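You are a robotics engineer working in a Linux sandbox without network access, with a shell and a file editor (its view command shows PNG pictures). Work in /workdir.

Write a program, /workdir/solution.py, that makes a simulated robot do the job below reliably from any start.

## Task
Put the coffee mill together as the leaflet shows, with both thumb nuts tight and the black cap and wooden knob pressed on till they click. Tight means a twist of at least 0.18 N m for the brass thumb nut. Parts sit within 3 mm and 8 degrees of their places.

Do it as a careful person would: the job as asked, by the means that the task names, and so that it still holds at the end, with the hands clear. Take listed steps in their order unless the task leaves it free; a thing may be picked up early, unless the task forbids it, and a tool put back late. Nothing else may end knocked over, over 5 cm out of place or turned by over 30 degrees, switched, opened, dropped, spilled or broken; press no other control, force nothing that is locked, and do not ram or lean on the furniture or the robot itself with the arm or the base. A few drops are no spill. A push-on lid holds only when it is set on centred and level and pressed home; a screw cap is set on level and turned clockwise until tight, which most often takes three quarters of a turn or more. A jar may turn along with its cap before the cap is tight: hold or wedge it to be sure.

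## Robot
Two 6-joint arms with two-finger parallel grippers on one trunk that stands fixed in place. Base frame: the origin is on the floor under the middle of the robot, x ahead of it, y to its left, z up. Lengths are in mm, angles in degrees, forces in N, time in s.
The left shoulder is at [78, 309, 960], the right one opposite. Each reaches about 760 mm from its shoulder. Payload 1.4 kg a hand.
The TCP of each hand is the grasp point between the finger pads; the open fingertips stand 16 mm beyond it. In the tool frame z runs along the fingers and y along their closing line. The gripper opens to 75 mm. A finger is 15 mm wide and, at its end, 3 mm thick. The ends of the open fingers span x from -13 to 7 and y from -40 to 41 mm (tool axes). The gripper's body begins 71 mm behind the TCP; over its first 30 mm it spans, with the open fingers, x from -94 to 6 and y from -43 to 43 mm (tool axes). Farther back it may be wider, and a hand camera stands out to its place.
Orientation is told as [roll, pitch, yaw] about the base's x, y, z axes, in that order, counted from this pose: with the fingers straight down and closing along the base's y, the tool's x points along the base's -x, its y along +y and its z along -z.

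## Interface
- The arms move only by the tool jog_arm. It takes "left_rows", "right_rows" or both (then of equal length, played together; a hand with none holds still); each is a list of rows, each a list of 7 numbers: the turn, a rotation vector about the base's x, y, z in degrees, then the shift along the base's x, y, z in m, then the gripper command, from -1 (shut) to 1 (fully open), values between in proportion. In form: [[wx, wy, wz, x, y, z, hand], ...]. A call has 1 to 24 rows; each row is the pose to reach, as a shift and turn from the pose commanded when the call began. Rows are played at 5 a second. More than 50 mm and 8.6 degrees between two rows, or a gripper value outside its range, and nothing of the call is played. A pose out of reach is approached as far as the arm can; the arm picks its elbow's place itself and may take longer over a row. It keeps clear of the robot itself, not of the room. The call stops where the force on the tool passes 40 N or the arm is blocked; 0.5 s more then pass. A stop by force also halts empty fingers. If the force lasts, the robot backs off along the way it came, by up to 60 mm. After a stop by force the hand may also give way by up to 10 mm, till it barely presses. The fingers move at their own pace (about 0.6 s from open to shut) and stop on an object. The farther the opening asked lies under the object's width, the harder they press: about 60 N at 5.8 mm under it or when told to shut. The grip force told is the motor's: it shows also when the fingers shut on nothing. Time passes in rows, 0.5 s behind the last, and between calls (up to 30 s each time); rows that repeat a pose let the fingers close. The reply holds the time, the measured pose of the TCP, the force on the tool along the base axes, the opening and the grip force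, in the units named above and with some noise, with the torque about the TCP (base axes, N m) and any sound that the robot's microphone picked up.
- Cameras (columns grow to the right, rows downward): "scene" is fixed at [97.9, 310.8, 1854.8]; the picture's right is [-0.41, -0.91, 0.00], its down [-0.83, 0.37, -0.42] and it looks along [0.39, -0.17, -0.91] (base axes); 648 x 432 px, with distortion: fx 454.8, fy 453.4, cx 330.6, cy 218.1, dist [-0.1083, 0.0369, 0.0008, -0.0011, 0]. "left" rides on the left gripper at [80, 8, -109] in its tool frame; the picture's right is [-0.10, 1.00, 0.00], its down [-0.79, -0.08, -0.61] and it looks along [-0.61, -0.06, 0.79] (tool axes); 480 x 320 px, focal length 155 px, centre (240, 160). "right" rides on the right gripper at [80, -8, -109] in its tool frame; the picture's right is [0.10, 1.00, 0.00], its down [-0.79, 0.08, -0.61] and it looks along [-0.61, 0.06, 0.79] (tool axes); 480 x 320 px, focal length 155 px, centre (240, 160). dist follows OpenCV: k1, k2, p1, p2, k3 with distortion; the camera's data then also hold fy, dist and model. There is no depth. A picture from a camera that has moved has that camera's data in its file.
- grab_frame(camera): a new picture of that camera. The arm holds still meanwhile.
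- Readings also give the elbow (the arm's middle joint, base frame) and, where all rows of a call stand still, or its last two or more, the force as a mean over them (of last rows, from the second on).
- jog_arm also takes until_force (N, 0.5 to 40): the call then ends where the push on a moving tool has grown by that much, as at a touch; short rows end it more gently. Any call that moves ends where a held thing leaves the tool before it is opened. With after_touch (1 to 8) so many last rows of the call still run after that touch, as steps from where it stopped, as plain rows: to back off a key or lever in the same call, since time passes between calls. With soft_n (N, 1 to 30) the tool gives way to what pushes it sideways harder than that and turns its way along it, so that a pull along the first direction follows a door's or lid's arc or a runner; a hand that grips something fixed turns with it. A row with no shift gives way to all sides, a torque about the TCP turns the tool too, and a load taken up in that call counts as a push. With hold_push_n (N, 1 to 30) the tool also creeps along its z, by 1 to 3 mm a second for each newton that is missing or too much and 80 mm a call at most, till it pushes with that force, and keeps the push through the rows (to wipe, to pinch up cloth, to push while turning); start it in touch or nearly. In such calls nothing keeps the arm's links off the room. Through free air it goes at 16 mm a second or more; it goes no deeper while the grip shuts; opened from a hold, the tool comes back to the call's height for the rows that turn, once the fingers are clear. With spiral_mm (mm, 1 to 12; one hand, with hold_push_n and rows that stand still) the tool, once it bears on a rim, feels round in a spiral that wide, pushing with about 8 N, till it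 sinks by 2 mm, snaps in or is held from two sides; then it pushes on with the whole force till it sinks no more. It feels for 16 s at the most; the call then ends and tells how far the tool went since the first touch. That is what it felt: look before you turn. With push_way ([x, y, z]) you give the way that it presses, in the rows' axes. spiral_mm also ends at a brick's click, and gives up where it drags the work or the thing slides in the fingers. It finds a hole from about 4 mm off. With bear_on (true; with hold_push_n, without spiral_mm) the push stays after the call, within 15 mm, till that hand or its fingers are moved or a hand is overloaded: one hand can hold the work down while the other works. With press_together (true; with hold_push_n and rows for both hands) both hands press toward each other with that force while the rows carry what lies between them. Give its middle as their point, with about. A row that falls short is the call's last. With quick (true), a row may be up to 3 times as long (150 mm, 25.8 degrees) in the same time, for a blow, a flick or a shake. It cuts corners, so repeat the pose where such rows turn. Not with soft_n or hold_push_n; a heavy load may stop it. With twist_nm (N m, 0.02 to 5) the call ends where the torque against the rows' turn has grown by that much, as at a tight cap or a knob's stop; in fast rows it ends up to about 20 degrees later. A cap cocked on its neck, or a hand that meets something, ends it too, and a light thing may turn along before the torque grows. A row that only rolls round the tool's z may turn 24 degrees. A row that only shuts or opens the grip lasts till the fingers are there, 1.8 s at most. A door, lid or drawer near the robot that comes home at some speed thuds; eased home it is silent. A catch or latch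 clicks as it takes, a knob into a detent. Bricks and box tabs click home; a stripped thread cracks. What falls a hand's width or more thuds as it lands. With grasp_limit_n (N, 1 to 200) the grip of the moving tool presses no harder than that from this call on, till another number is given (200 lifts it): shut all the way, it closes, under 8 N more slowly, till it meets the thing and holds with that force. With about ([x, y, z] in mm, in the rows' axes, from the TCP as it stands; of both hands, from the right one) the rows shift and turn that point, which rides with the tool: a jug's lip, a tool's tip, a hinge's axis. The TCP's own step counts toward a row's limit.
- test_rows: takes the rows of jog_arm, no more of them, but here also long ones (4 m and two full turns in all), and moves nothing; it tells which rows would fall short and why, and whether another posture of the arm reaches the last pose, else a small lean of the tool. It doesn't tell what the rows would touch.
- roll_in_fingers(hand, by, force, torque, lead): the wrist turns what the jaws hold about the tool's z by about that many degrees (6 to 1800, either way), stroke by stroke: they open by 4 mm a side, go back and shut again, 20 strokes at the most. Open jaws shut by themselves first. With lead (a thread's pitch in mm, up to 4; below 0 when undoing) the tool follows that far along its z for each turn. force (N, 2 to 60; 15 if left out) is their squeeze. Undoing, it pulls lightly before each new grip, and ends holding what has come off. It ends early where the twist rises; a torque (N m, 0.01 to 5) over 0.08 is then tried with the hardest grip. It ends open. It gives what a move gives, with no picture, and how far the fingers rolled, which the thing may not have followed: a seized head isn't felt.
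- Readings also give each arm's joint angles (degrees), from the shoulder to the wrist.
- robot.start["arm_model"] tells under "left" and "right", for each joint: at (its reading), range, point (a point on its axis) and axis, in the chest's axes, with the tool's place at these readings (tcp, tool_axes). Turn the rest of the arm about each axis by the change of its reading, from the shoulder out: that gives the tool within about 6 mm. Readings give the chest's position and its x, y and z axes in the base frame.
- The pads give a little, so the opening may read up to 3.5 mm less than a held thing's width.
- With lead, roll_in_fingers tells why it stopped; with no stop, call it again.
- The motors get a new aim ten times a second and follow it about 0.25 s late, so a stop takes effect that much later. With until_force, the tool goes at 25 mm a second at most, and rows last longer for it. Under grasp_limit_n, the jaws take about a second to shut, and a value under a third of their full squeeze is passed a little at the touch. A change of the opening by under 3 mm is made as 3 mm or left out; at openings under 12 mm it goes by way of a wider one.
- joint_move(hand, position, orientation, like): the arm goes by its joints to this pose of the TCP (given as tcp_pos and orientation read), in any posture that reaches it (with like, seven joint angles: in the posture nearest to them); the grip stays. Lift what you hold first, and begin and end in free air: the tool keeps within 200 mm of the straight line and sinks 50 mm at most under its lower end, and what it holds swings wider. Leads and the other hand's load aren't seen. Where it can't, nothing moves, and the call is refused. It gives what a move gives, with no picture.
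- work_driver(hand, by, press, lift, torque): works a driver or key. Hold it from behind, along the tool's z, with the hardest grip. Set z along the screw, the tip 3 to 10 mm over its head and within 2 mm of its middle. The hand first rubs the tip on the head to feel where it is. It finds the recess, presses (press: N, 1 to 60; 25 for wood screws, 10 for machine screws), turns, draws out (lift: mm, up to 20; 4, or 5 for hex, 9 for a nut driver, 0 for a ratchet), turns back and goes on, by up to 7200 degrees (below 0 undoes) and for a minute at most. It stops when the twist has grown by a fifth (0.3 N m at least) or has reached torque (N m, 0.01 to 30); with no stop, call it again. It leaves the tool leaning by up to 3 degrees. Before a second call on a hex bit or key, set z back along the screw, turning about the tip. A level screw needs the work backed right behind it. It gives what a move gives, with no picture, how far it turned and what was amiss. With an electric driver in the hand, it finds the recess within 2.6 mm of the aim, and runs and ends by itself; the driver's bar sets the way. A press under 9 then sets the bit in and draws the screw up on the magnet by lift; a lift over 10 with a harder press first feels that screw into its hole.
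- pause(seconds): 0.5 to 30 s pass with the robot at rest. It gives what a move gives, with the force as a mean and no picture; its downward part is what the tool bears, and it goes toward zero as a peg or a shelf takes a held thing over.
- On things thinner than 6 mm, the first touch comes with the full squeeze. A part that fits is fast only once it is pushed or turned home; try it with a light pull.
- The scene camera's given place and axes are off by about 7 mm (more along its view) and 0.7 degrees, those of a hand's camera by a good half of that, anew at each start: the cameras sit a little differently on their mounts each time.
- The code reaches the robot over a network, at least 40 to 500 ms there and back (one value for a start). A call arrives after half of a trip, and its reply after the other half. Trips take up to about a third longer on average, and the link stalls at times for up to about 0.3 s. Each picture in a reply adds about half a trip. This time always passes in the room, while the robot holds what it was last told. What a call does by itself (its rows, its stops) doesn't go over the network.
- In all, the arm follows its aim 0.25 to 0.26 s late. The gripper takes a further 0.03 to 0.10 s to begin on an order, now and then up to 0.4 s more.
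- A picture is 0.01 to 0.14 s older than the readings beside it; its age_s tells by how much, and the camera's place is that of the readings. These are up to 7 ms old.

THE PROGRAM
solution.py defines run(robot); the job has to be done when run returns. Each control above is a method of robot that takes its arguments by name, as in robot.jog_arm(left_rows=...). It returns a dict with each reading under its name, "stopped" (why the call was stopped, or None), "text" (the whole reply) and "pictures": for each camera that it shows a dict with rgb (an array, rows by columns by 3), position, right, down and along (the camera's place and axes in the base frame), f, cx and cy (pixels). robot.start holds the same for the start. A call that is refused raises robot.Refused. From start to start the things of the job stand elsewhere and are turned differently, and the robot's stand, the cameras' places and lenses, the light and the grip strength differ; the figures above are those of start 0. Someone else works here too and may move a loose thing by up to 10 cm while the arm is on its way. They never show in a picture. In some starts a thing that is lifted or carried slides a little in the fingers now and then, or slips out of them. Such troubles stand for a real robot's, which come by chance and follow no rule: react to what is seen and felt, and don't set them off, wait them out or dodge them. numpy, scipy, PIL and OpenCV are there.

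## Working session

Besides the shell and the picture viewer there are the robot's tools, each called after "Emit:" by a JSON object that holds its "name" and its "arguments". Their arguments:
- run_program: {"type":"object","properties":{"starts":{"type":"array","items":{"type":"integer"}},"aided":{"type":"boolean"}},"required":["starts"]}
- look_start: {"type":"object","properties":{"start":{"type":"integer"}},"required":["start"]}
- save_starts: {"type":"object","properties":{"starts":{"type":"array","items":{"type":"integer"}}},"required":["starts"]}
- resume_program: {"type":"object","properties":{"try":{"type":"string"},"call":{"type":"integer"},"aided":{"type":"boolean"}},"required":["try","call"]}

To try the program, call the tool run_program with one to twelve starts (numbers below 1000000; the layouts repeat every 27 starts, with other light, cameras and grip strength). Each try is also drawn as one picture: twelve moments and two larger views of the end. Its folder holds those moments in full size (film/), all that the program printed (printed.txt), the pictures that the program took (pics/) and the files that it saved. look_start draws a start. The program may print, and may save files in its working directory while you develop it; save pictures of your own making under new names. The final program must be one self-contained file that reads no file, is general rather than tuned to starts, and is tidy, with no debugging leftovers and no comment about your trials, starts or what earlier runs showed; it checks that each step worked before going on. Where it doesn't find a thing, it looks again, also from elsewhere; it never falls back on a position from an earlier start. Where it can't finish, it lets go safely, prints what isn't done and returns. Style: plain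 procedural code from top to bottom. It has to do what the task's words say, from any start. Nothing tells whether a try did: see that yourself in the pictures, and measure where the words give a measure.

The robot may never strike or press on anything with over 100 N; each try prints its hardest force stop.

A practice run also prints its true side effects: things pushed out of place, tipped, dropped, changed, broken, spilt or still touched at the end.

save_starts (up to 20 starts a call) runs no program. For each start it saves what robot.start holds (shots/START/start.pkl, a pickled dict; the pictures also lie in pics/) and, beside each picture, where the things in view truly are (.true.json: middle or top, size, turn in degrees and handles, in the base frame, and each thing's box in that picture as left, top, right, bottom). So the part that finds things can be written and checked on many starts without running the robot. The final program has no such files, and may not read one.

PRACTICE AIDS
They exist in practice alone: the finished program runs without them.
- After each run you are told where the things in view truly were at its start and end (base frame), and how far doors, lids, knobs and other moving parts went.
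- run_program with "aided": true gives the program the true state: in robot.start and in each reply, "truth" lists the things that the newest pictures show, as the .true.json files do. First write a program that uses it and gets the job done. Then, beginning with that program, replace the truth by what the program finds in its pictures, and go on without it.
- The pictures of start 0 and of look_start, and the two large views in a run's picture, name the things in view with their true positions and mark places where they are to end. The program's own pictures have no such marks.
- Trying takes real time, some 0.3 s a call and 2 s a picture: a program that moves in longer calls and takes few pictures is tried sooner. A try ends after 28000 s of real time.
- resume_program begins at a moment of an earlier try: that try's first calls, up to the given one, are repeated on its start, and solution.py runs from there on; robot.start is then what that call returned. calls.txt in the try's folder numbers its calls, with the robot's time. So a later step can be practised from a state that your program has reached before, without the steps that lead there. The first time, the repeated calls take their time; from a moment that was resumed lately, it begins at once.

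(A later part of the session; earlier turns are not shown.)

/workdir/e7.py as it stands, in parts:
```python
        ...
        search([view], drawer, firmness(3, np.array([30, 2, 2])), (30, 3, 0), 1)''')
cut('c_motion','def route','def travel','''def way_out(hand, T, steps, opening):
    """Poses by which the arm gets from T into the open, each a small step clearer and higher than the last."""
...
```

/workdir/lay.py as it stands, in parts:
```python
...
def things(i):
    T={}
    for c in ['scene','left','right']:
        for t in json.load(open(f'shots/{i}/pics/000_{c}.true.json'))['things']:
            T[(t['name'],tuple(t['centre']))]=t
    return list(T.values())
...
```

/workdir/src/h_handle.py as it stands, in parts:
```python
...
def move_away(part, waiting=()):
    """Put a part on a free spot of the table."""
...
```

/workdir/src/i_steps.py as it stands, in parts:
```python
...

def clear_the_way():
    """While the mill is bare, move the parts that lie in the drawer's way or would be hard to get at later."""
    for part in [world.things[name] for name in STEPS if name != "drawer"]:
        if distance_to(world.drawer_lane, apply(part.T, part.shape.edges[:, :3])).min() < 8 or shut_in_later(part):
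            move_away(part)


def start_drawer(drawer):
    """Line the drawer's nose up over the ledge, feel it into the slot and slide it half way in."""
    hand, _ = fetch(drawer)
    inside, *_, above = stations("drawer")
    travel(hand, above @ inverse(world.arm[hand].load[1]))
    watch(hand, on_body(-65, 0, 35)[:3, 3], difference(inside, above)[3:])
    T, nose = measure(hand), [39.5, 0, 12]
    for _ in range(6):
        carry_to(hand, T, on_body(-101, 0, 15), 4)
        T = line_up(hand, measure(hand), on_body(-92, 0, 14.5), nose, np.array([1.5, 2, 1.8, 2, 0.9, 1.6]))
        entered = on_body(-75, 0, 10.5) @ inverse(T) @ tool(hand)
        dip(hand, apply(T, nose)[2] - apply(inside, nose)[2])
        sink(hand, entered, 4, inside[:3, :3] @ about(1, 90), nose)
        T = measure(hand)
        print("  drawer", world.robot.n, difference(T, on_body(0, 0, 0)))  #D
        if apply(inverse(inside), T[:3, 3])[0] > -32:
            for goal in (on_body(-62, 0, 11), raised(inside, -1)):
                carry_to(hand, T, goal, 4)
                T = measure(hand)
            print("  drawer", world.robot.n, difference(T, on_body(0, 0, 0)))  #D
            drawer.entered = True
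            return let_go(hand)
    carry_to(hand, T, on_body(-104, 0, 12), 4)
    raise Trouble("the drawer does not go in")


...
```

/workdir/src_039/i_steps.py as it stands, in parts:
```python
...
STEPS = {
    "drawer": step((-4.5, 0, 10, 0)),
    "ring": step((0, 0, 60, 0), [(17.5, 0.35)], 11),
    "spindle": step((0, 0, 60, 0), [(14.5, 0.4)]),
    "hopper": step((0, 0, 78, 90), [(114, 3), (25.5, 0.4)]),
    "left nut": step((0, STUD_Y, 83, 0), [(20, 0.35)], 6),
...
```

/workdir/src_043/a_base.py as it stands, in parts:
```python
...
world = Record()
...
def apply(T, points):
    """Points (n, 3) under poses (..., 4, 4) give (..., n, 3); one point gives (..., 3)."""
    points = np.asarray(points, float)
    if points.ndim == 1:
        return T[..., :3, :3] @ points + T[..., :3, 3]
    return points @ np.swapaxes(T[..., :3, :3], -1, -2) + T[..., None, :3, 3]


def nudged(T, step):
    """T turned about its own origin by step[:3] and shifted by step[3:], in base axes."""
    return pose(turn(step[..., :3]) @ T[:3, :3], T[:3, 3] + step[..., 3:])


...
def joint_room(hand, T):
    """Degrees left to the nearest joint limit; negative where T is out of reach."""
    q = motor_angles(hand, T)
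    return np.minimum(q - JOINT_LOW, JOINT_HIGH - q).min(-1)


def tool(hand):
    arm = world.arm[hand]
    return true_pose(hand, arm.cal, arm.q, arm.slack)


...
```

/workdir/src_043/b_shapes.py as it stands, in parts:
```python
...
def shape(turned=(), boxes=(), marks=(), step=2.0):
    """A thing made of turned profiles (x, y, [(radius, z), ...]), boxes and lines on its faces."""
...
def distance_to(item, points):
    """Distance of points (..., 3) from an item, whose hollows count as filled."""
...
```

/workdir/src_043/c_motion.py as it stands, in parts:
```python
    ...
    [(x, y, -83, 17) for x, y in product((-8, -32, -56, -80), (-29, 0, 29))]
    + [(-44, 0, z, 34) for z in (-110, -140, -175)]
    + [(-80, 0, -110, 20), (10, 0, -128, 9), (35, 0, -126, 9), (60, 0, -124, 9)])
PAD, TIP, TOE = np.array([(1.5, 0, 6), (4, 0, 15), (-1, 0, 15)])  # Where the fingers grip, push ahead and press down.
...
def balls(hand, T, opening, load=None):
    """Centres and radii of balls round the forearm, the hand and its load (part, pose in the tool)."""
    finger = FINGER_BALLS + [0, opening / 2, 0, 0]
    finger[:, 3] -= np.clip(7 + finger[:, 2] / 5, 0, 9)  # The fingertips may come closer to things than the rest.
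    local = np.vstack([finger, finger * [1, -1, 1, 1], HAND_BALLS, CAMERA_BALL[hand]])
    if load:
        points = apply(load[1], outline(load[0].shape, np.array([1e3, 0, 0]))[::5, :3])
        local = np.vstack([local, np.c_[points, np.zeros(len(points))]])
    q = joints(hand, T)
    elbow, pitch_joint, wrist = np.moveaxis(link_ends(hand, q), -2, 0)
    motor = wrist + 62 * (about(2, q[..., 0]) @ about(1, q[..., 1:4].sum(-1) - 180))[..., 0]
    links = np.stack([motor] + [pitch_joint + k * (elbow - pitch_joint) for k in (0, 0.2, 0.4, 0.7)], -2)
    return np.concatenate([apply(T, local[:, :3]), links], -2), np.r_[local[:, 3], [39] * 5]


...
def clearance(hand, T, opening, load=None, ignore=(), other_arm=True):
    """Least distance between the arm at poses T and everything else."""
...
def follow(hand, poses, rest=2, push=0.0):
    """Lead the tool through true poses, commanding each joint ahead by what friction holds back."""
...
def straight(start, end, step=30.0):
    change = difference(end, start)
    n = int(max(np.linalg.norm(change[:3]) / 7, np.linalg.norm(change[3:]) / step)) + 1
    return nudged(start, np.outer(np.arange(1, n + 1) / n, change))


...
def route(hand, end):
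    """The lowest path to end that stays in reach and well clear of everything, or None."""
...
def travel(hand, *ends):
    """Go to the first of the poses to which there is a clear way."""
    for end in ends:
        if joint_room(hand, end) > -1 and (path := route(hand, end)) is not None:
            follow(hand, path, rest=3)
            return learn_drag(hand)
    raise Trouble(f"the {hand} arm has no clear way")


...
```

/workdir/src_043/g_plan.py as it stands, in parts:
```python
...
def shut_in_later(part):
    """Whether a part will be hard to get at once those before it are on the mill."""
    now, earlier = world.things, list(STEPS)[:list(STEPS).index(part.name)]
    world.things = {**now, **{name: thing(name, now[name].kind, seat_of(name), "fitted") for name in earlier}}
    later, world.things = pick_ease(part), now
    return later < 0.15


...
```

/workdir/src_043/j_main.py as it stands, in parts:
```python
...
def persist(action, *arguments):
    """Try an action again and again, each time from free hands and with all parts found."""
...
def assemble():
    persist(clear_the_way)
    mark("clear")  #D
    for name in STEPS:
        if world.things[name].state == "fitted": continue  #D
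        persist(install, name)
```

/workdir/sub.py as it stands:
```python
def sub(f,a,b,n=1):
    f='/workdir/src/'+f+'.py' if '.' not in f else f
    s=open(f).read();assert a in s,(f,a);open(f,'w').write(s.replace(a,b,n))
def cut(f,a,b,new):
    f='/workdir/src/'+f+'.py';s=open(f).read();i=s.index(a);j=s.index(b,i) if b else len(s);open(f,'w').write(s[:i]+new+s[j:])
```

```bash
cd /workdir && cat src/d_vision.py src/e_survey.py
```

```text
# ---------------------------------------------------------------- pictures

# Corners of one finger in the tool frame: its outer edge, the far edge of its pad, and its root.
FINGER_OUTER = np.array([(7.5, 1.9, 14.4), (7.4, 7.2, -13.4), (8.2, 21.9, -50.4)])
FINGER_INNER = np.array([(-2, 0, 15.1), (-15.6, 0, 0.3), (-40.4, 0, -38.4)])
FINGER_ROOT = np.array([(7.5, 0, -65), (8.5, 26, -65), (-88, 0, -65), (-88, 16, -65)])
TONES = np.array([[0.3, 0.6, 0.1], [1.2, -1.2, 0], [0.4, 0.4, -0.8]], np.float32).T
EDGE_STEP = 0.08
SIZE_DOUBT = 0.7  # Rounded, mirroring edges make a part's size in a picture a poor guide to its distance.


def project(view, points):
    local = (points - view.T[:3, 3]) @ view.T[:3, :3]
    return view.f * local[..., :2] / np.maximum(local[..., 2:], 1e-3) + view.centre


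def sample(image, pixels):
    flat = np.clip(pixels, -9, 9999).reshape(-1, 2).astype(np.float32)
    padded = np.vstack([flat, np.zeros((1000 - len(flat) % 1000, 2), np.float32)])
    values = cv2.remap(image, padded.reshape(-1, 1000, 2), None, cv2.INTER_LINEAR, borderMode=cv2.BORDER_REPLICATE)
    return values.reshape(len(padded), -1)[:len(flat)].reshape(pixels.shape[:-1] + image.shape[2:])


def camera_mount(hand, cal):
    """The camera's pose in the tool frame; calibration turns it about the fingertips."""
    return pose(turn(cal[15:18])) @ world.arm[hand].mount


def mask_hands(view):
    """Mark the pixels that show either hand, and the picture's border."""
    mask = np.zeros(view.tone.shape[:2], np.uint8)
    for hand, arm in world.arm.items():
        own = hand == view.hand
        T = view.T @ inverse(camera_mount(hand, arm.cal)) if own else tool(hand)
        tip = np.vstack([FINGER_OUTER[:2], FINGER_INNER[:2], (7.5, 0, 15.5), (7.5, 0, -13.4)])
        shaft = np.vstack([FINGER_OUTER[1:], FINGER_INNER[1:], FINGER_ROOT[:2], tip[-1]])
        root = np.vstack([FINGER_OUTER[2], FINGER_INNER[2], FINGER_ROOT])
        hulls = [(h + [0, arm.width / 2, 0]) * [1, side, 1] for h in (tip, shaft, root) for side in (1, -1)]
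        hulls += [grid((-94, 8), (-45, 45), (-63, -100)), grid((-74, -14), (-30, 30), (-100, -150))]
        for hull in hulls:
            corners = apply(T, hull)
            if ((corners - view.T[:3, 3]) @ view.T[:3, 2]).min() > 5:
                rim = cv2.convexHull(project(view, corners).round().astype(np.int32))
                cv2.fillConvexPoly(mask, rim, 1)
                cv2.polylines(mask, [rim], True, 1, 4 if own else 7)
    mask[:2] = mask[-2:] = mask[:, :2] = mask[:, -2:] = 1
    view.mask = mask.astype(np.float32)


def place_camera(view):
    cal = world.arm[view.hand].cal
    view.T = view.expected = true_pose(view.hand, cal, view.q, view.slack) @ camera_mount(view.hand, cal)


def camera_pose(picture):
    R = np.c_[picture["right"], picture["down"], picture["along"]]
    return pose(Rotation.from_matrix(R).as_matrix(), picture["position"])


def look(hand):
    """A hand camera's picture as log brightness, redness and yellowness, with its gradients."""
    arm, picture = world.arm[hand], world.robot.grab_frame(camera=hand)["pictures"][hand]
    light = cv2.GaussianBlur(picture["rgb"].astype(np.float32), (0, 0), 0.5) + 25
    tone = np.log(light) @ TONES
    gx, gy = (cv2.Sobel(tone, cv2.CV_32F, dx, 1 - dx) / 5 for dx in (1, 0))
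    view = Record(hand=hand, f=picture["f"], centre=np.array([picture["cx"], picture["cy"]]) - 0.5,
                  light=light, tone=tone, slopes=np.dstack([(gx * gx).sum(2), (gx * gy).sum(2), (gy * gy).sum(2)]),
                  q=joints(hand, camera_pose(picture) @ inverse(arm.told_mount)), slack=arm.slack.copy(),
                  doubt=0.6, body=None)
    place_camera(view)
    mask_hands(view)
    return view


# ---------------------------------------------------------------- fitting outlines to pictures

def in_picture(view, edges):
    """Edge samples in base axes with their pixels, their normals there and their weights."""
    points = edges[:, :3]
    pixels = project(view, points)
    along = project(view, points + edges[:, 3:]) - pixels
    return Record(points=points, pixels=pixels, normals=unit(along)[:, ::-1] * [1, -1],
                  weights=np.minimum(np.linalg.norm(along, axis=1) / 3, 1))


def visible_edges(view, item, among=None, masked=True):
    """The item's edge samples that neither it, the other things nor the hands hide."""
    eye = view.T[:3, 3]
    edges = outline(item.shape, apply(inverse(item.T), eye))
    edges = np.c_[apply(item.T, edges[:, :3]), edges[:, 3:] @ item.T[:3, :3].T]
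    edges = edges[(edges[:, :3] - eye) @ view.T[:3, 2] > 15]
    if masked:
        edges = edges[sample(view.mask, project(view, edges[:, :3])) == 0]
    others = [t for t in (world.things.values() if among is None else among) if t.name != item.name]
    for other in [item] + others:
        edges = edges[~hidden_by(other, edges[:, :3], eye)]
    return in_picture(view, edges)


def best_views(views, item, count):
    return sorted(views, key=lambda view: -visible_edges(view, item).weights.sum())[:count]


def match(view, pixels, normals, reach):
    """Offset along each normal to the likeliest edge within reach, and how clear that edge is."""
    s = np.arange(-reach - 1.5, reach + 1.6, 0.5)
    across, along = pixels[:, None] + s[:, None] * normals[:, None], (normals[:, ::-1] * [1, -1])[:, None]
    profile = sum(sample(view.light, across + k * along) for k in (-1, 0, 1))
    slope = np.linalg.norm((profile[:, 3:] - profile[:, :-3]) @ TONES, axis=2)
    contrast = ((np.log(profile[:, 4:-1] / profile[:, 1:-4]) @ TONES) ** 2).sum(2)
    before, peak, after = slope[:, :-2], slope[:, 1:-1], slope[:, 2:]
    offset = s[1:-4] + 0.75 + np.clip(0.25 * (before - after) / np.minimum(before - 2 * peak + after, -1e-6), -1, 1)
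    clear = np.where((peak >= before) & (peak > after), contrast / (contrast + EDGE_STEP ** 2), 0)
    best = np.arange(len(pixels)), np.argmax(clear / (1 + (2 * offset / reach) ** 2), 1)
    return offset[best], clear[best]


def edge_terms(view, edges, points, pivot, reach):
    """Normal equations for a nudge of the points about pivot, and the weight of matched edges."""
    offset, clear = match(view, project(view, points), edges.normals, reach)
    local = (points - view.T[:3, 3]) @ view.T[:3, :3]
    depth = -(edges.normals * local[:, :2]).sum(1) / local[:, 2]
    G = (np.c_[edges.normals, depth] * view.f / local[:, 2:]) @ view.T[:3, :3].T
    J = np.c_[np.radians(np.cross(points - pivot, G)), G]
    weights = edges.weights * clear / (1 + (4 * offset / reach) ** 2)
    weighted = J.T * weights / (reach / 3) ** 2
    return weighted @ J, weighted @ offset, weights.sum()


def firmness(turn_spread, shift_spread):
    return np.diag(np.r_[np.ones(3) / turn_spread, np.ones(3) / shift_spread] ** 2)


def lever(origin, T):
    """The matrix that turns a nudge of origin into the nudge of T that goes with it."""
    matrix = np.eye(6)
    matrix[3:, :3] = np.radians(np.cross(np.eye(3), T[:3, 3] - origin[:3, 3])).T
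    return matrix


def fit(views, item, prior, reaches=(4, 3, 3, 2, 2, 2), expected=None, among=None):
    """Move the item till its edges lie on the pictures'; prior is its firmness at the expected pose.

    Sets item.score, the share of its edges that were found, and item.seen, their number.
    """
    expected = item.T if expected is None else expected
    doubts, offsets = np.zeros((len(views), 6, 6)), np.zeros((len(views), 6, 1))
    if item.kind not in ("body", "table", "leaflet"):  # Each view may show a part a little off its place.
        for doubt, view in zip(doubts, views):
            ray = (item.T[:3, 3] - view.T[:3, 3]) * SIZE_DOUBT / np.ptp(item.shape.edges[:, 1])
            doubt[3:, 3:] = np.outer(ray, ray) + view.doubt ** 2 * np.eye(3)
    for k, reach in enumerate(reaches):
        if k % 3 == 0:
            start, seen = item.T, [visible_edges(view, item, among) for view in views]
        H, b, found = map(np.array, zip(*[
            edge_terms(view, edges, apply(item.T @ inverse(start), edges.points) + offset, item.T[:3, 3], reach)
            for view, edges, offset in zip(views, seen, offsets[:, 3:, 0])]))
        trust = inverse(np.eye(6) + H @ doubts)
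        H, b = trust @ H, trust @ (b[..., None] + H @ offsets)
        step = np.linalg.solve(H.sum(0) + prior, b.sum(0)[:, 0] - prior @ difference(item.T, expected))
        item.T, offsets = nudged(item.T, step), doubts @ (b - H @ step[:, None])
    item.seen, item.firm = sum(edges.weights.sum() for edges in seen), H.sum(0)
    item.score = found.sum() / (item.seen + 3)
    return item.score


def edge_response(view, pixels, normals):
    xx, xy, yy = np.moveaxis(sample(view.slopes, pixels), -1, 0)
    across = xx * normals[:, 0] ** 2 + 2 * xy * normals[:, 0] * normals[:, 1] + yy * normals[:, 1] ** 2
    return np.maximum(3 * across - 2 * (xx + yy), 0) / (xx + yy + EDGE_STEP ** 2)


def sweep(views, item, moves, among=()):
    """How well the item's edges meet the pictures' after each of many moves."""
    found, total = np.zeros(len(moves)), np.full(len(moves), 5.0)
    for view in views:
        edges = visible_edges(view, item, among, masked=False)
        few = slice(None, None, len(edges.points) // 150 + 1)
        pixels = project(view, apply(moves, edges.points[few]))
        weights = (1 - sample(view.mask, pixels)) * edges.weights[few] * few.step
        found += (edge_response(view, pixels, edges.normals[few]) * weights).sum(1)
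        total += 0.75 * weights.sum(1) + 0.25 * edges.weights.sum()
    return found / total


def search(views, item, prior, span, step, tries=3):
    """Fit the item from the best few places within span (x, y, z) of where it is expected."""
    expected = item.T
    shifts = grid(*[step * np.arange(-int(s / step), int(s / step) + 1) for s in span])
    scores, results = sweep(views, item, shift(shifts)), []
    for k in range(tries + 1):
        best = shifts[np.argmax(scores)] * (k < tries)
        scores[np.linalg.norm(shifts - best, axis=1) < 2.5 * step] = -1
        item.T = shift(best) @ expected
        fit(views, item, prior, expected=expected)
        results.append(dict(vars(item)))
    vars(item).update(max(results, key=lambda r: r["score"]))
    return item.score


def anchor(view):
    """Correct a view's camera pose by the edges of the mill as far as it stands."""
    seen = [vars(visible_edges(view, item)) for item in world.things.values() if item.state == "fitted"]
    edges = Record(**{key: np.concatenate([e[key] for e in seen]) for key in seen[0]})
    shifts = grid(*[np.arange(-6, 6.1)] * 2) @ view.T[:3, :2].T
    scores = edge_response(view, project(view, edges.points - shifts[:, None]), edges.normals) @ edges.weights
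    view.T, prior = shift(shifts[np.argmax(scores - 0.2 * (shifts ** 2).sum(1))]) @ view.T, firmness(0.4, 2)
    for reach in (5, 4, 4, 3, 3, 2, 2, 2):
        H, b, found = edge_terms(view, edges, edges.points, view.T[:3, 3], reach)
        view.T = nudged(view.T, -np.linalg.solve(H + prior, b + prior @ difference(view.T, view.expected)))
    view.score, view.doubt = found / (edges.weights.sum() + 3), 0.15
    return view


# ---------------------------------------------------------------- calibration

def calibrate_mount(hand, views, widths):
    """Find where the camera sits on the hand from the outline of the fingers."""
    arm, seen = world.arm[hand], []
    for view, width in zip(views, widths):
        lines = [(c + [0, width / 2, 0]) * [1, s, 1] for c in (FINGER_OUTER, FINGER_INNER) for s in (1, -1)]
        camera = Record(**{**vars(view), "T": arm.told_mount})
        seen.append((camera, in_picture(camera, np.vstack([line(a, b) for c in lines for a, b in zip(c, c[1:])]))))
    shifts = grid(*[np.arange(-12, 12.1, 1.5)] * 3)
    offset = shifts[np.argmax(sum(edge_response(v, project(v, e.points + shifts[:, None]), e.normals) @ e.weights
                                  for v, e in seen))]
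    for reach in (3, 3, 2, 2, 2, 2):
        H, b, _ = map(sum, zip(*[edge_terms(v, e, e.points + offset, 0, reach) for v, e in seen]))
        offset = offset + np.linalg.solve(H[3:, 3:] + np.eye(3), b[3:])
    arm.mount = shift(-offset) @ arm.told_mount


def sight_body(view, guess, tries):
    """Find the body near a guess in a view whose camera pose is still unsure; sets view.body."""
    middle = apply(guess, SHAPES["body"].middle)
    ray = middle - view.T[:3, 3]
    side = unit(np.cross(ray, UP))
    shifts = grid(*[np.arange(-8, 9)] * 2) @ [side, unit(np.cross(ray, side))] * np.linalg.norm(ray) / 120
    guesses = []
    for spread in np.linspace(0, 1.3, tries):
        change = pose(turn(chance.normal(0, [2, 2, 5]) * spread), middle + ray * chance.normal(0, 0.07) * spread)
        seen = thing("body", "body", change @ shift(-middle) @ guess)
        scores = sweep([view], seen, shift(shifts))
        seen.T, seen.score = shift(shifts[np.argmax(scores)]) @ seen.T, scores.max()
        guesses.append(seen)
    seen = max(sorted(guesses, key=lambda g: -g.score)[:2 + tries // 10],
               key=lambda g: fit([view], g, firmness(5, 40), (4, 4, 3, 3, 3, 2, 2, 2, 2)))
    view.body = seen if seen.score > 0.38 and seen.seen > 150 else None


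def calibrate_arms(views):
    """Fit both arms' error models and the body's place to the views in which the body was found."""
    n, terms = len(CAL_MEAN), {}
    for view in views:
        if view.body and view.body.score > 0.75 * np.median(
                [v.body.score for v in views if v.body and v.hand == view.hand]):
            swung = lever(view.body.T, view.T)
            spread = swung @ inverse(view.body.firm + 1e-3 * np.eye(6)) @ swung.T + inverse(firmness(0.12, 0.5))
            terms.setdefault(view.hand, []).append(
                (view.q, view.slack, inverse(view.body.T) @ view.T, np.linalg.cholesky(inverse(spread))))
    terms = {hand: [np.array(column) for column in zip(*rows)] for hand, rows in terms.items()}

    def unpack(x):
        cals = {hand: CAL_MEAN + CAL_SPREAD * x[k * n:(k + 1) * n] for k, hand in enumerate(HANDS)}
        return cals, pose(about(2, x[-1]), [10 * x[-3], 10 * x[-2], TABLE])

    def residuals(x):
        (cals, T), misses = unpack(x), [x[:2 * n]]
        for hand, (q, slack, cameras, scale) in terms.items():
            miss = difference(T @ cameras, true_pose(hand, cals[hand], q, slack) @ camera_mount(hand, cals[hand]))
            misses.append(np.einsum("ni,nij->nj", miss, scale).ravel())
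        return np.concatenate(misses)

    start = np.r_[np.zeros(2 * n), np.median([v.body.T[:2, 3] for v in views if v.body], 0) / 10, 0]
    cals, T = unpack(least_squares(residuals, start, loss="soft_l1", f_scale=2, max_nfev=25, ftol=1e-4).x)
    world.things["body"] = thing("body", "body", T, "fitted")
    for hand in HANDS:
        world.arm[hand].cal = cals[hand]
    for view in views:
        before = view.T
        place_camera(view)
        if view.body:
            view.body.T = view.T @ inverse(before) @ view.body.T


def start_up(robot):
    world.robot, world.things, world.arm, world.heard = robot, {}, {}, ""
    world.room = {"chest": block(np.eye(4), -100, 160, -450, 450, 825, 893),
                  "shoulders": block(np.eye(4), -100, 105, -360, 360, 893, 1020)}
    for hand in HANDS:
        T = read_pose(robot.start, hand)
        mount = inverse(T) @ camera_pose(robot.start["pictures"][hand])
        world.arm[hand] = Record(q=joints(hand, T), slack=np.zeros(6), cal=CAL_MEAN, drag=DRAG_MEAN,
                                 drag_doubt=np.diag(DRAG_SPREAD ** 2), pulse=np.zeros((2, 6)), told_mount=mount,
                                 mount=mount, opening=75.0, load=None)
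    take_readings(robot.start)
    for hand in HANDS:
        hold_still(hand)


# ---------------------------------------------------------------- survey

def first_views(hand):
    """Look out from close to the trunk; learn the camera's mount and the table's colour, and find the body."""
    arm, side, views, widths = world.arm[hand], 1 if hand == "left" else -1, [], []
    for azimuth, radius, tilt, arm.opening in ((20, 250, 18, 75), (-8, 250, 24, 30), (-30, 270, 32, 60)):
        place = SHOULDER[hand] + about(2, azimuth * side) @ [radius, 0, 35]
        travel(hand, pose(pointing(0.7 * azimuth * side, tilt), place))
        views.append(look(hand))
        widths.append(arm.width)
    park(hand)
    calibrate_mount(hand, views, widths)
    for view, arm.width in zip(views, widths):
        place_camera(view)
        mask_hands(view)
    pixels = project(views[1], grid(np.arange(330, 560, 12), np.arange(-300, 400, 12), [TABLE]))
    arm.table_tone = np.median(sample(views[1].tone, pixels[sample(views[1].mask, pixels) == 0]), 0)
    inside = grid(np.linspace(-45, 45, 5), np.linspace(-90, 90, 11), np.linspace(5, 72, 4))
    places = grid(np.arange(300, 850, 8), np.arange(-250, 400, 8), [TABLE])
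    for view in views:
        d = view.tone - arm.table_tone
        m = (d[..., 1] > 0.06) & (d[..., 1] < 0.33) & (d[..., 0] < 0.03) & (d[..., 2] < d[..., 1] - 0.08)
        cover = sample(np.where(view.mask > 0, np.float32(0.3), m), project(view, places[:, None] + inside)).mean(1)
        if cover.max() > 0.6:
            sight_body(view, shift(places[np.argmax(cover)]), 50)
    return views


def find_furniture(views):
    body = world.things["body"]
    world.table = thing("table", "table", body.T)
    search(views, world.table, firmness(np.array([0.01, 0.01, 1]), np.array([30, 30, 0.01])), (40, 60, 0), 4)
    world.drawer_lane = block(body.T, -165, -50, -42, 42, 0, 60)
    world.room["wall"] = block(world.table.T, 150, 300, -900, 900, 0, 700)
    leaflets = [thing("leaflet", "leaflet", body.T @ pose(about(2, yaw) @ about(1, 15), [0, 360, 0]), "fixed")
                for yaw in range(-12, 13, 4)]
    prior = firmness(np.array([0.3, 0.3, 3]), np.array([200, 200, 1]))
    views = best_views(views, leaflets[3], 6)
    world.things["leaflet"] = max(leaflets, key=lambda item: search(views, item, prior, (130, 180, 0), 5, 1))


def behind_leaflet(points):
    local = apply(inverse(world.things["leaflet"].T), points)
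    return (local[:, 0] > 0) & (np.abs(local[:, 1]) < 210)


def high_poses(hand, n=900):
    """Random poses that keep well clear of everything."""
    azimuth, radius, height, tilt, side, roll = chance.uniform(
        (-65, 150, -45, -20, -25, -100), (65, 620, 50, 55, 25, 100), (n, 6)).T
    T = pose(pointing(azimuth, tilt) @ about(0, side) @ about(2, roll),
             SHOULDER[hand] + about(2, azimuth)[:, :, 0] * radius[:, None] + np.outer(height, UP))
    T = T[joint_room(hand, T) > 6]
    return T[clearance(hand, T, world.arm[hand].opening) > 35]


def sharpness(view, cameras, points):
    """How well each of the camera poses would show each point, from 0 to 1."""
    local = apply(inverse(cameras), points)
    free = sample(view.mask, project(Record(**{**vars(view), "T": np.eye(4)}), local)) == 0
    for k, camera in enumerate(cameras):
        free[k] &= ~hidden_by(world.things["body"], points, camera[:3, 3])
    return free * np.minimum(1, (220 / np.linalg.norm(local, axis=2)) ** 2)


def more_views(views, count, focus, calibrating=False):
    """Add views of what has been seen least, chiefly around focus; for calibrating, of the body from new postures."""
    body = world.things["body"]
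    cells = apply(world.table.T, grid(np.arange(-235, 130, 25), np.arange(-575, 590, 25), [10]))
    cells = cells[~behind_leaflet(cells) & (distance_to(body, cells) > 15)]
    weights = np.where(distance_to(focus, cells) < 90, 3 if focus is body else 30, 1)
    corners = apply(body.T, grid((-60, 60), (-100, 0, 100), [BODY_TOP + 2]))
    world.room["unknown"] = block(world.table.T, -260, 150, -900, 900, 0, 140)
    for hand in HANDS:
        T, sample_view = high_poses(hand), look(hand)
        cameras = T @ camera_mount(hand, world.arm[hand].cal)
        shown = sharpness(sample_view, cameras, cells)
        body_shown = np.sqrt(sharpness(sample_view, cameras, corners)).mean(1)
        for _ in range(count):
            cover = sum(sharpness(v, v.T[None], cells)[0] for v in views)
            gain = (np.exp(-cover) - np.exp(-cover - shown)) @ weights
            if calibrating:
                postures = [sample_view.q] + [v.q for v in views if v.hand == hand]
                gain += 3 * body_shown ** 2 * np.linalg.norm(joints(hand, T)[:, None] - postures, axis=2).min(1) ** 0.5
            travel(hand, *T[np.argsort(-gain)])
            views.append(look(hand))
            if calibrating:
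                sight_body(views[-1], body.T, 12)
                calibrate_arms(views)
        park(hand)
    del world.room["unknown"]
```

```bash
cd /workdir && cat src/f_find.py; cat mk.sh s.sh g.sh; cat kinsim.py; cat src/ex5.py
```

```text
# ---------------------------------------------------------------- finding the parts

RED, BRASS, BEECH, GREY, PLAIN, UNSEEN = range(6)
COLOURS = {"lid": RED, "hopper": GREY, "drawer": BEECH, "crank": GREY, "dial": BRASS, "ring": GREY,
           "knob": BEECH, "spindle": GREY, "cap": GREY, "left nut": BRASS, "right nut": BRASS, "bush": BRASS}
LAYERS, CELL = (3, 9, 15, 24, 34), 4.0


def colour_labels(view):
    """The colour of each pixel; grey counts only in front of the table, as wall and leaflet are grey too."""
    _, red, yellow = np.moveaxis(view.tone - world.arm[view.hand].table_tone, -1, 0)
    red = red - 0.6 * yellow
    grey = (yellow < -0.045) & (np.abs(red) < 0.06)
    over_table = np.zeros(grey.shape, np.uint8)
    for value, item in ((1, world.table), (0, world.things["leaflet"])):
        points = apply(item.T, item.shape.edges[:, :3])
        points = points[(points - view.T[:3, 3]) @ view.T[:3, 2] > 10]
        if len(points):
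            cv2.fillConvexPoly(over_table, cv2.convexHull(project(view, points).astype(np.int32)), value)
    unseen = (view.mask > 0) | grey & (cv2.erode(over_table, np.ones((9, 9))) == 0)
    return np.select([unseen, grey, red > 0.3, (yellow > 0.14) & (red < 0.03), (red > 0.028) & (red < 0.15)],
                     [UNSEEN, GREY, RED, BRASS, BEECH], PLAIN)


def colour_shares(views, points):
    """For each point and colour, the share of the views that show that colour there."""
    votes = np.zeros((len(points), UNSEEN + 1))
    for view in views:
        eye, labels = view.T[:3, 3], colour_labels(view)
        column, row = np.clip(project(view, points).round(), 0, np.array(labels.shape[::-1]) - 1).astype(int).T
        seen = np.flatnonzero(labels[row, column] != UNSEEN)
        seen = seen[~hidden_by(world.things["body"], points[seen], eye)]
        votes[seen, labels[row[seen], column[seen]]] += (250 / np.linalg.norm(points[seen] - eye, axis=1)) ** 3
    return votes / (votes.sum(1, keepdims=True) + 0.05)


def resting_poses(kind):
    """The ways in which a part can stand or lie on the table."""
    if kind == "knob":
        return pose(about(2, np.arange(0, 180, 15))) @ pose(about(1, 90), [-19.5, 0, 13.9])
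    return pose(about(2, np.arange(0, {"drawer": 360, "crank": 360, "hopper": 180}.get(kind, 1), 7.5)))


def on_table(turn_spread, shift_spread):
    return firmness(np.array([0.01, 0.01, turn_spread]), np.array([shift_spread, shift_spread, 0.3]))


def colour_cover(item, shares):
    """For each cell of the table, how well a colour fills the item there and stays out of its surroundings."""
    reach = int((item.shape.radius + np.linalg.norm(item.shape.middle[:2])) / CELL) + 3
    around = grid(LAYERS, *[CELL * np.arange(-reach, reach + 1)] * 2)[:, [1, 2, 0]]
    gap = distance_to(item, around).reshape(len(LAYERS), 2 * reach + 1, -1)
    shell = (gap.min(0) > 4) & (gap.min(0) < 12) & (gap < 12)
    pattern = np.float32((gap < 0) / (gap < 0).sum() - shell / shell.sum())
    return sum(cv2.filter2D(s, -1, p, borderType=cv2.BORDER_CONSTANT) for s, p in zip(shares, pattern)).ravel()


def edge_cover(views, item, places):
    """For each cell of the table, how well the item's outline there meets the pictures' edges."""
    cover, tiles = np.zeros(len(places)), (places // 100 + 0.5) * [100, 100, 0]
    for tile in np.unique(tiles, axis=0):
        there, inside = thing(item.name, item.kind, world.table.T @ shift(tile)), (tiles == tile).all(1)
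        moves = world.table.T @ shift(places[inside]) @ inverse(there.T)
        cover[inside] = sweep(best_views(views, there, 4), there, moves)
    return cover


def gap_around(part):
    """Distance from a part to the nearest other thing."""
    points = apply(part.T, part.shape.edges[::4, :3])
    return min(distance_to(item, points).min() for item in world.things.values() if item.name != part.name)


def likeliest(views, name, shares, places):
    """The part where its colour and its outline agree best with the views."""
    kind, options = name.split()[-1], []
    poses = resting_poses(kind)
    covers = np.array([colour_cover(thing(name, kind, T), shares) for T in poses])
    if kind == "spindle":  # It mirrors its surroundings, so its colour tells little.
        covers = covers / 4 + 1.5 * edge_cover(views, thing(name, kind, poses[0]), places)
    span = 4 + 0.15 * SHAPES[kind].radius
    shifts = grid(*[np.arange(-span, span, 2.5)] * 2, [0])
    while len(options) < 4 and covers.max() > max([0.15] + [2 * p.evidence - 1 for p in options]):
        near = np.linalg.norm(places - places[covers.max(0).argmax()], axis=1) < 35
        guesses = []
        for T, cover in zip(poses, covers[:, near]):
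            if cover.max() > 0.8 * covers.max():
                part = thing(name, kind, world.table.T @ shift(places[near][cover.argmax()]) @ T)
                chosen = guesses[0].views if guesses else best_views(views, part, 4)
                scores = sweep(chosen, part, shift(shifts))
                part.T = shift(shifts[scores.argmax()]) @ part.T
                guesses.append(Record(part=part, views=chosen, cover=cover.max(), score=scores.max()))
        guesses = sorted(guesses, key=lambda g: -g.score)[:4]
        for g in guesses:
            fit(g.views, g.part, on_table(8, 8))
            g.part.evidence = (g.cover / 2 + g.part.score) * (g.part.seen > 25 and gap_around(g.part) > -3)
        options.append(max((g.part for g in guesses), key=lambda p: p.evidence))
        covers[:, near] = 0
    return max(options, key=lambda p: p.evidence, default=None)


def hole_evidence(views, knob):
    """Positive where the views show a dark spot at the end of the knob that is taken to be its hole."""
    evidence = 0.0
    for view in views:
        eye = apply(inverse(knob.T), view.T[:3, 3])
        seen = Record(**vars(knob))
        if unit(eye)[2] < -0.2 and fit([view], seen, firmness(1, 2)) > 0.15:
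            hole, face = (apply(seen.T, circle(radius, [0, 0, 0])[:, :3]) for radius in (1.5, 8))
            if not sample(view.mask, project(view, face)).any() and not any(
                    hidden_by(t, face, view.T[:3, 3]).any() for t in world.things.values() if t.kind != "knob"):
                dark, bright = (np.median(sample(view.tone, project(view, p))[:, 0]) for p in (hole, face))
                evidence += (bright - dark - 0.11) * (380 * eye[2] / (eye @ eye)) ** 2
    return evidence


def front_evidence(views, drawer):
    """How well the views show the drawer's outline, and brass where its knob is taken to be."""
    fit(best_views(views, drawer, 8), drawer, on_table(8, 8))
    knob = apply(drawer.T, grid((-62, -58), (-4, 0, 4), (18, 22, 26)))
    return drawer.score + colour_shares(views, knob)[:, BRASS].mean() / 2


def turned_round(part):
    flip = pose(about(1, 180), 2 * part.shape.middle) if part.kind == "knob" else pose(about(2, 180), [-7, 0, 0])
    return Record(**{**vars(part), "T": part.T @ flip})


def choose_end(views, part, margin=0.0):
    """The knob and the drawer look much alike from both ends; tell whether the part had to be turned round."""
    evidence, turned = {"knob": hole_evidence, "drawer": front_evidence}.get(part.kind), turned_round(part)
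    wrong = evidence and evidence(views, turned) > evidence(views, Record(**vars(part))) + margin
    if wrong:
        part.T = turned.T
    return wrong


def find_parts(views):
    """Add to the known things those of the missing parts that the views show."""
    xs, ys = np.arange(-250, 150, CELL), np.arange(-600, 600, CELL)
    places = grid(xs, ys, [0])
    floor = apply(world.table.T, places)
    shares = colour_shares(views, np.vstack([floor + z * UP for z in LAYERS]))
    shares = np.float32(np.split(shares, len(LAYERS)))
    shares[:, behind_leaflet(floor)] = 0
    known = list(world.things.values())
    for name in [name for name in COLOURS if name not in world.things]:
        while known:
            shares[:, distance_to(known.pop(), floor[:, None] + np.outer(LAYERS, UP)).min(1) < 6] = 0
        part = likeliest(views, name, shares[..., COLOURS[name]].reshape(-1, len(xs), len(ys)), places)
        if part and part.evidence > 0.53 and part.score > 0.25:
            choose_end(views, part)
            world.things[name] = part
            known.append(part)


def look_for_parts(views, focus):
    """Look from more and more places till all parts are found."""
    for _ in range(4):
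        if views:
            find_parts(views)
        missing = [name for name in COLOURS if name not in world.things]
        if not missing:
            return
        more_views(views, 3, focus)
    raise Trouble("not found: " + ", ".join(missing))


def survey():
    for hand in HANDS:
        park(hand)
    views = first_views("left") + first_views("right")
    calibrate_arms(views)
    find_furniture(views)
    more_views(views, 8, world.things["body"], calibrating=True)
    find_furniture(views)
    look_for_parts(views, world.table)


#!/bin/bash
cd /workdir; cat src/[a-k]_*.py src/dev.py src/$1.py > solution.py; python chk.py solution.py
#!/bin/bash
for d in /workdir/runs/$1*; do echo "== $(basename $d): $(grep MARK $d/out.txt | tail -1) $(grep ^END $d/out.txt)"; grep "^Trouble: \|Error\|KEY.*heard" $d/out.txt | sed 's/  */ /g' | cut -c1-${2:-120} | uniq -c | sed 's/  */ /'; done
#!/bin/bash
grep -v "${3:-recheck\|settled}" /workdir/runs/$1/out.txt | sed 's/  */ /g;s/ arm \[.*//;s/\[ /[/g;s/\.0,/,/g' | cut -c1-${W:-140} | sed -n "$2"; echo
exec(open('/workdir/off.py').read())
L=load('039_start12');V0={h:replay([e for e in L[8:] if e['hand']==h][0]) for h in HANDS}
class Any(dict):
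    def __missing__(s,k): return {}
TRIES=1;LOG=Any();world.reply=Any();OUT=[];TIGHTEN=True
def print(*a):
    s=' '.join(map(str,a))
    if s.startswith((' plan',' away','Trouble',' TROUBLE','   path')): OUT.append(' '.join(s.split()))
def put(h,T):
    a=world.arm[h];a.slack=np.zeros(6);a.q=motor_angles(h,T);a.command=a.q;a.way=np.zeros(6)
    if not a.load: a.width=a.opening
    else: a.load[0].T=tool(h)@a.load[1]
def follow(h,poses,rest=2,push=0):
    poses=np.asarray(poses);a=world.arm[h];by=[f.name for f in traceback.extract_stack()[-4:-1]]
    r=joint_room(h,poses).min();c=clearance(h,poses,max(a.opening,a.width) if a.load else a.opening,ignore=[CUR[0]]).min()
    if r<0 or c<2: OUT.append('  !! %s %s room %.0f gap %.1f'%(CUR[0],by,r,c))
    put(h,poses[-1])
def settle(h,T,*a,**k): follow(h,[T])
def sink(h,T,*a): follow(h,[T])
def dip(h,d): put(h,raised(tool(h),-d))
def bear_down(h,p): world.heard+='snap'
def set_fingers(h,o,f=200):
    a=world.arm[h];a.opening=o;a.width=o or CUR[1];world.heard+='snap'*(f==50)
def look(h):
    v=copy.copy(V0[h]);v.q=world.arm[h].q;v.slack=0;place_camera(v);v.i=0;return v
anchor=lambda v:v
def recheck(*a): pass
def follow_stack(v): pass
def find_in_hand(v,h): return world.arm[h].load[0].T
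def choose_end(*a): return False
def find_flats(h,T,m,t): put(h,raised(nearest(h,m,T),-5)@inverse(T)@tool(h));return measure(h)
_pick=pick;CUR=['',0]
def pick(p,m): CUR[:]=p.name,m.width;_pick(p,m)
def inspect(p,s):
    first=not hasattr(p,'once');p.once=1;p.T=s
    return not(first and p.name in('ring','bush'))
def search(v,it,*a):
    it.score=1;it.n=getattr(it,'n',0)+1
    if it.n>1: it.T=seat_of(it.name)
    return 1
def tighten(nut,seat):
    h,s=best_stroke(nut);park(OTHER[h]);world.arm[h].opening=45;travel(h,shift(nut.T[:3,3]+30*UP)@s[0]);put(h,shift(nut.T[:3,3])@s[-1]);let_go(h)
    if len(s)<11: OUT.append('  !! stroke %d'%len(s))
_watch=watch
def watch(h,p,m):
    q=world.arm[OTHER[h]].q;_watch(h,p,m)
    if q is world.arm[OTHER[h]].q: OUT.append('  !! no watch '+CUR[0]+h+str(joints(h,tool(h)).round())+str(tool(h)[:3,3].round())+str(p.round())+str(m)+str(clearance(OTHER[h],tool(OTHER[h]),75)))
def mark(t): pass
_route=route
def route(h,e):
    r=_route(h,e)
    if r is None: OUT.append('  !! no route '+h)
    return r
_travel=travel
def travel(h,*e):
    try: _travel(h,*e)
    except Trouble:
        if os.environ.get('WHY'): why(h,e[0]);sys.exit()
        raise
for k in map(int,sys.argv[1:]):
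    t=time.time();layout(k);OUT.clear()
    for h in HANDS: put(h,tool(h))
    try: assemble();r='ok'
    except Trouble as e: r='FAIL %s'%e
    except Exception: r=traceback.format_exc()[-600:]
    P('==',k,r,'%.0fs'%(time.time()-t))
    for s in OUT:
        w=s.split()
        if not(w[0]=='plan' and 'True' in s and float(s.split("True")[1].split()[0])>(0.1 if "bush" in s else 0.3)) and not(w[0]=='path' and float(w[2])>0.4): P('  ',s[:150])
    sys.stdout.flush()
def run(robot):
    start_up(Spy(robot));h='left'
    plate=block(np.eye(4),-100,160,-450,450,825,893)
    for az,tilt,y,z in ((0,0,120,800),(0,20,120,790),(0,42,120,785),(0,60,120,785),(0,42,120,830),(-90,10,0,800)):
        o=forward(h,world.arm[h].command)
        Ts=[pose(pointing(az,tilt),[x,y,z]) for x in np.arange(24)*-10+(400 if tilt>30 else 360)]
        rows=[[*(difference(T,o)/[1,1,1,1e3,1e3,1e3]).tolist(),1.0] for T in Ts]
        try: r=robot.test_rows(left_rows=rows)
        except robot.Refused as e: print(e);continue
        g=[]
        for T in Ts:
            c,ra=balls(h,T,75);g.append(round((distance_to(plate,c)-ra).min()))
        print(az,tilt,z,g,r['text'][:330])
```

```bash
cd /workdir && cat > /tmp/e.py <<'EOF'
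import sys;sys.path.insert(0,'/workdir')
from sub import *
sub('c_motion','''    + [(-44, 0, z, 34) for z in (-110, -140, -175)]
''','''    + [(*corner, 6) for corner in product((0, -89), (-38, 38), (-76, -96))]
    + [(-44, 0, z, 34) for z in (-110, -140, -175)]
''')
sub('c_motion','np.r_[local[:, 3], [39] * 5]','np.r_[local[:, 3], 41, [39] * 4]')
sub('c_motion','''    n = int(max(np.linalg.norm(change[:3]) / 7, np.linalg.norm(change[3:]) / step)) + 1
    return nudged(start''','''    n = int(max(np.linalg.norm(change[:3]) / min(step / 2, 7), np.linalg.norm(change[3:]) / step)) + 1
    return nudged(start''')
sub('c_motion','''    """Go to the first of the poses to which there is a clear way."""
    for end in ends:
        if joint_room(hand, end) > -1 and (path := route(hand, end)) is not None:
            follow(hand, path, rest=3)
''','''    """Go to the first of the poses to which there is a clear way, slowly where there is little room."""
    arm = world.arm[hand]
    for end in ends:
        if joint_room(hand, end) > -1 and (path := route(hand, end)) is not None:
            paces = np.clip(2 * clearance(hand, path, max(arm.opening, arm.width), arm.load) - 20, 5, 50)
            follow(hand, np.concatenate(list(map(straight, [tool(hand), *path], path, paces))), rest=3)
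''')
cut('i_steps','def clear_the_way():','def start_drawer','''def clear_away(name):
    """While the mill is bare, move a part that lies in the drawer's way or would be hard to get at later."""
    part = world.things[name]
    if distance_to(world.drawer_lane, apply(part.T, part.shape.edges[:, :3])).min() < 8 or shut_in_later(part):
        move_away(part)


''')
sub('j_main','''    persist(clear_the_way)
''','''    for name in list(STEPS)[1:]:
        if world.things["drawer"].state == "fitted": break  #D
        persist(clear_away, name)
''')
EOF
python /tmp/e.py; cat sub.py; sed -n 1,22p src/i_steps.py; cat off.py; ./mk.sh ex3
```

```text
def sub(f,a,b,n=1):
    f='/workdir/src/'+f+'.py' if '.' not in f else f
    s=open(f).read();assert a in s,(f,a);open(f,'w').write(s.replace(a,b,n))
def cut(f,a,b,new):
    f='/workdir/src/'+f+'.py';s=open(f).read();i=s.index(a);j=s.index(b,i) if b else len(s);open(f,'w').write(s[:i]+new+s[j:])
# ---------------------------------------------------------------- the steps

NUT_PITCH, NUT_TWIST = 1.0, 0.27


def clear_away(name):
    """While the mill is bare, move a part that lies in the drawer's way or would be hard to get at later."""
    part = world.things[name]
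    if distance_to(world.drawer_lane, apply(part.T, part.shape.edges[:, :3])).min() < 8 or shut_in_later(part):
        move_away(part)


def start_drawer(drawer):
    """Line the drawer's nose up over the ledge, feel it into the slot and slide it half way in."""
    hand, _ = fetch(drawer)
    inside, *_, above = stations("drawer")
    travel(hand, above @ inverse(world.arm[hand].load[1]))
    watch(hand, on_body(-65, 0, 35)[:3, 3], difference(inside, above)[3:])
    T, nose = measure(hand), [39.5, 0, 12]
    for _ in range(6):
        carry_to(hand, T, on_body(-101, 0, 15), 4)
        T = line_up(hand, measure(hand), on_body(-92, 0, 14.5), nose, np.array([1.5, 2, 1.8, 2, 0.9, 1.6]))
# offline helpers: exec the library, replay logged pictures
import glob,pickle,sys,time
for f in sorted(glob.glob('/workdir/src/[a-k]_*.py')): exec(compile(open(f).read(),f,'exec'))
exec(compile(open('/workdir/src/dev.py').read(),'/workdir/src/dev.py','exec'))
from mont import mont,zoom
class Fake:
    class Refused(Exception): pass
    n=0;truth=None
    def grab_frame(s,camera): return {'pictures':{camera:s.pic}}
world.robot=Fake()
def load(d):
    d=sorted(glob.glob(f'/workdir/runs/{d}'))[-1];L=pickle.load(open(d+'/log.pkl','rb'))
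    fs=sorted([f for f in glob.glob(d+'/pics/*.png')],key=lambda f:int(f.split('/')[-1].split('_')[0]))[-len(L):]
    for e,f in zip(L,fs): e['file']=f;assert e['hand'] in f.split('/')[-1],(f,e['hand'])
    return L
def replay(e,keep=False):
    if keep:
        for h in HANDS:
            for k in('q','slack','width','opening'): setattr(world.arm[h],k,getattr(e['w']['arm'][h],k))
    else: restore(e['w'])
    if 'rgb' not in e['pic']: e['pic']['rgb']=cv2.imread(e['file'])[:,:,::-1].copy()
    world.robot.pic=e['pic'];v=_look(e['hand']);v.rgb=e['pic']['rgb'];return v
def draw(v,items,s=3,box=None,col=(0,255,0),among=None,around=None,pad=25):
    m=cv2.resize((255*(v.rgb[:,:,::-1]/255.)**0.7).astype(np.uint8),None,fx=s,fy=s,interpolation=cv2.INTER_CUBIC)
    for k,it in enumerate(items):
        for p in visible_edges(v,it,among).pixels:
            cv2.circle(m,tuple(int(x) for x in((p+0.5)*s-0.5).round()),0 if s<4 else 1,[col,(255,0,255),(255,255,0),(0,0,255)][k%4],-1)
    if around is not None:
        c=project(v,np.asarray(around,float));c=np.clip(c,pad,np.array(v.rgb.shape[1::-1])-pad).astype(int);box=(c[0]-pad,c[1]-pad,c[0]+pad,c[1]+pad)
    if box: m=m[box[1]*s:box[3]*s,box[0]*s:box[2]*s]
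    return np.ascontiguousarray(m)

from dims import NAMES
def truth_pose(t):
    n=NAMES[t['name']];R=about(2,float(t['yaw']));c=np.array([*t['centre'][:2],t['foot_top_z'][0]])
    if n=='crank': c=c-R@[45,0,0]
    if n=='drawer': R=R@about(2,90.);c=c+R@[12.8,0,0]
    if n=='knob' and t['tilt']>45: R=R@about(1,-90.);c=c+[0,0,14]-R@[0,0,20]
    return pose(R,c)
def survey_of(d):
    L=load(d);w,V0,tr=pickle.load(open(f'v/s_{d}.pkl','rb'));restore(w);V=[replay(e,True) for e in L[:len(V0)]]
    for v,v0 in zip(V,V0): v.body=v0.body
    return V,[thing(NAMES[t['name']]+str(k),NAMES[t['name']],truth_pose(t)) for k,t in enumerate(tr) if t['name'] in NAMES]
def show(d,ks,s=4,pad=45,cols=4,extra=('body',),raw=False):
    L=load(d) if isinstance(d,str) else d;ims=[]
    for k in ks:
        e=L[k];v=replay(e);v.T=e.get('T',v.T)
        it=e.get('items') or [t for t in world.things.values() if t.state=='held']
        c=apply(it[0].T,it[0].shape.middle*[1,1,.3]) if it else tool(e['hand'])[:3,3]
        for t in it: world.things[t.name]=t
        m=draw(v,[] if raw else it+[t for t in world.things.values() if t.name in extra or t.state=='fitted'],s,around=c,pad=pad)[::-1,::-1].copy()
        cv2.putText(m,f"{k} n{e['n']} {e['by'][-1]}",(3,14),0,.5,(0,255,255));ims.append(m)
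    mont(ims,cols,'/workdir/v/a.png',rot=False)

P=builtins.print
def why(hand,end):
    arm,start=world.arm[hand],tool(hand);opening=max(arm.opening,arm.width);ends=np.array([start,end])
    at=clearance(hand,ends,opening,arm.load);P('ends',at,joint_room(hand,ends),joints(hand,ends))
    for inward,height in product((0,50,110),(0,900,980,1060)):
        vias=[]
        for T in ends:
            out=(T[:3,3]-SHOULDER[hand])*[1,1,0];back=np.clip(np.linalg.norm(out)-280,0,inward)
            vias.append(shift(max(height-T[2,3],0)*UP-back*unit(out))@T)
        path=np.concatenate([straight(start,vias[0]),swing(hand,*vias),straight(vias[1],end)])
        fe=np.linalg.norm(path[:,None,:3,3]-ends[:,:3,3],axis=2);need=np.minimum((at-2+0.12*fe).min(1),22)
        c=clearance(hand,path,opening,arm.load);k=np.argmin(c-need);ce,r=balls(hand,path[k],opening,arm.load)
        g={n:(distance_to(t,ce)-r) for n,t in {**world.things,**world.room}.items() if getattr(t,'state','')!='held'};g['table']=ce[:,2]-TABLE-r
        n=min(g,key=lambda n:g[n].min());jr=joint_room(hand,path)
        P(inward,height,'room %.0f at %d'%(jr.min(),jr.argmin()),'k',k,len(path),'c %.0f need %.0f'%(c[k],need[k]),n,'%.0f'%g[n].min(),g[n].argmin(),len(r))

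import os
def layout(k):
    for f in sorted(glob.glob(f'/workdir/runs/*_start{k}/w_survey.pkl'))[::-1]+sorted(glob.glob(f'/workdir/v/s_*_start{k}.pkl'))[::-1]:
        w=pickle.load(open(f,'rb'))
        restore(w if isinstance(w,dict) else w[0]);world.heard=''
        world.drawer_lane=block(world.things['body'].T,-165,-50,-42,42,0,60)
        world.table.T=world.things['body'].T@shift([4,5,0]);world.room['wall']=block(world.table.T,150,300,-900,900,0,700)
        if not isinstance(w,dict) and len(world.things)<5:
            for t in w[2]:
                if t['name'] in NAMES and NAMES[t['name']]!='body':
                    n=kind=NAMES[t['name']]
                    if n=='nut': n='left nut' if 'left nut' not in world.things else 'right nut'
                    world.things[n]=thing(n,kind,truth_pose(t))
        return f
def topmap(hl=(),s=0.8):
    im=np.full((int(520*s),int(1300*s),3),255,np.uint8);px=lambda p:(int((650-p[1])*s),int((800-p[0])*s))
    for t in [world.table]+list(world.things.values()):
        c=(0,0,255) if t.name in hl else (0,0,0)
        for p in apply(t.T,t.shape.edges[:,:3]): cv2.circle(im,px(p),0,c,-1)
        cv2.putText(im,t.name,px(t.T[:3,3]+[0,-15,0]),0,.35,(255,0,0) if c[2]==0 else c)
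    for h in HANDS:
        for r in (500,600): cv2.circle(im,px(SHOULDER[h]),int(r*s),(200,200,200))
    return im
undefined set() unused {'hexagon', 'STUD_TOP'} lines 2158
```

```bash
cd /workdir && (timeout 500 python kinsim.py 1 2 > /tmp/k1.txt 2>&1 & timeout 500 python kinsim.py 5 13 > /tmp/k2.txt 2>&1; wait); cat /tmp/k1.txt /tmp/k2.txt
```

```text
== 1 ok 32s
   away ring left CRAMPED merit 2.2 gap 3.0 room 11 slant -12 rise 0.0 w 4
     !! ring ['pick', 'pick', 'glide'] room 15 gap 1.9
   away dial left 0.28 0.99 0.98 w 23
   plan crank right False 0.22 0.98 0.91 w 23 [ 24. 21. 135. 24. 0. 48.]
   path left 0.39803096979124675 [-59.29 55.8 95.7 -61.5 49.29 -90. ]
== 2 ok 30s
   away ring left CRAMPED merit 1.0 gap 1.4 room 16 slant -6 rise 0.0 w 4
     !! ring ['pick', 'pick', 'glide'] room 21 gap 1.2
     !! ring ['pick', 'pick', 'settle'] room 23 gap 1.3
     !! ring ['pick', 'pick', 'settle'] room 23 gap 1.4
     !! ring ['pick', 'pick', 'glide'] room 19 gap 1.9
   away right nut right 0.26 0.91 0.99 w 29
   away knob right CRAMPED merit -2.5 gap 0.4 room 34 slant 18 rise 2.5 w 27
     !! knob ['pick', 'pick', 'glide'] room 34 gap 1.0
     !! knob ['pick', 'pick', 'settle'] room 34 gap 1.0
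     !! knob ['pick', 'pick', 'settle'] room 34 gap 0.4
     !! knob ['pick', 'pick', 'glide'] room 34 gap 0.4
   plan knob right False 0.17 0.74 0.99 w 27 [ 26. 34. 115. 11. 1. 3.]
   path left 0.39066295281896024 [-55.9 54.03 99.79 -63.81 45.9 -90. ]
== 5 ok 24s
   away spindle left 0.28 0.99 0.98 w 11
   away bush left CRAMPED merit -0.4 gap 1.2 room 6 slant 12 rise 0.0 w 26
     !! bush ['pick', 'pick', 'glide'] room 15 gap 1.1
     !! bush ['pick', 'pick', 'settle'] room 17 gap 1.2
     !! bush ['pick', 'pick', 'settle'] room 17 gap 1.2
     !! bush ['pick', 'pick', 'glide'] room 11 gap 1.9
     !! stroke 9
== 13 ok 35s
   away ring right CRAMPED merit 9.0 gap 9.3 room 20 slant 0 rise 0.0 w 4
   away bush left CRAMPED merit 0.9 gap 2.9 room 35 slant 0 rise 5.0 w 26
   away crank left 0.25 0.97 0.88 w 23
   plan left nut right False 0.25 0.98 0.86 w 29 [-1. 59. 66. 35. -0. -1.]
```

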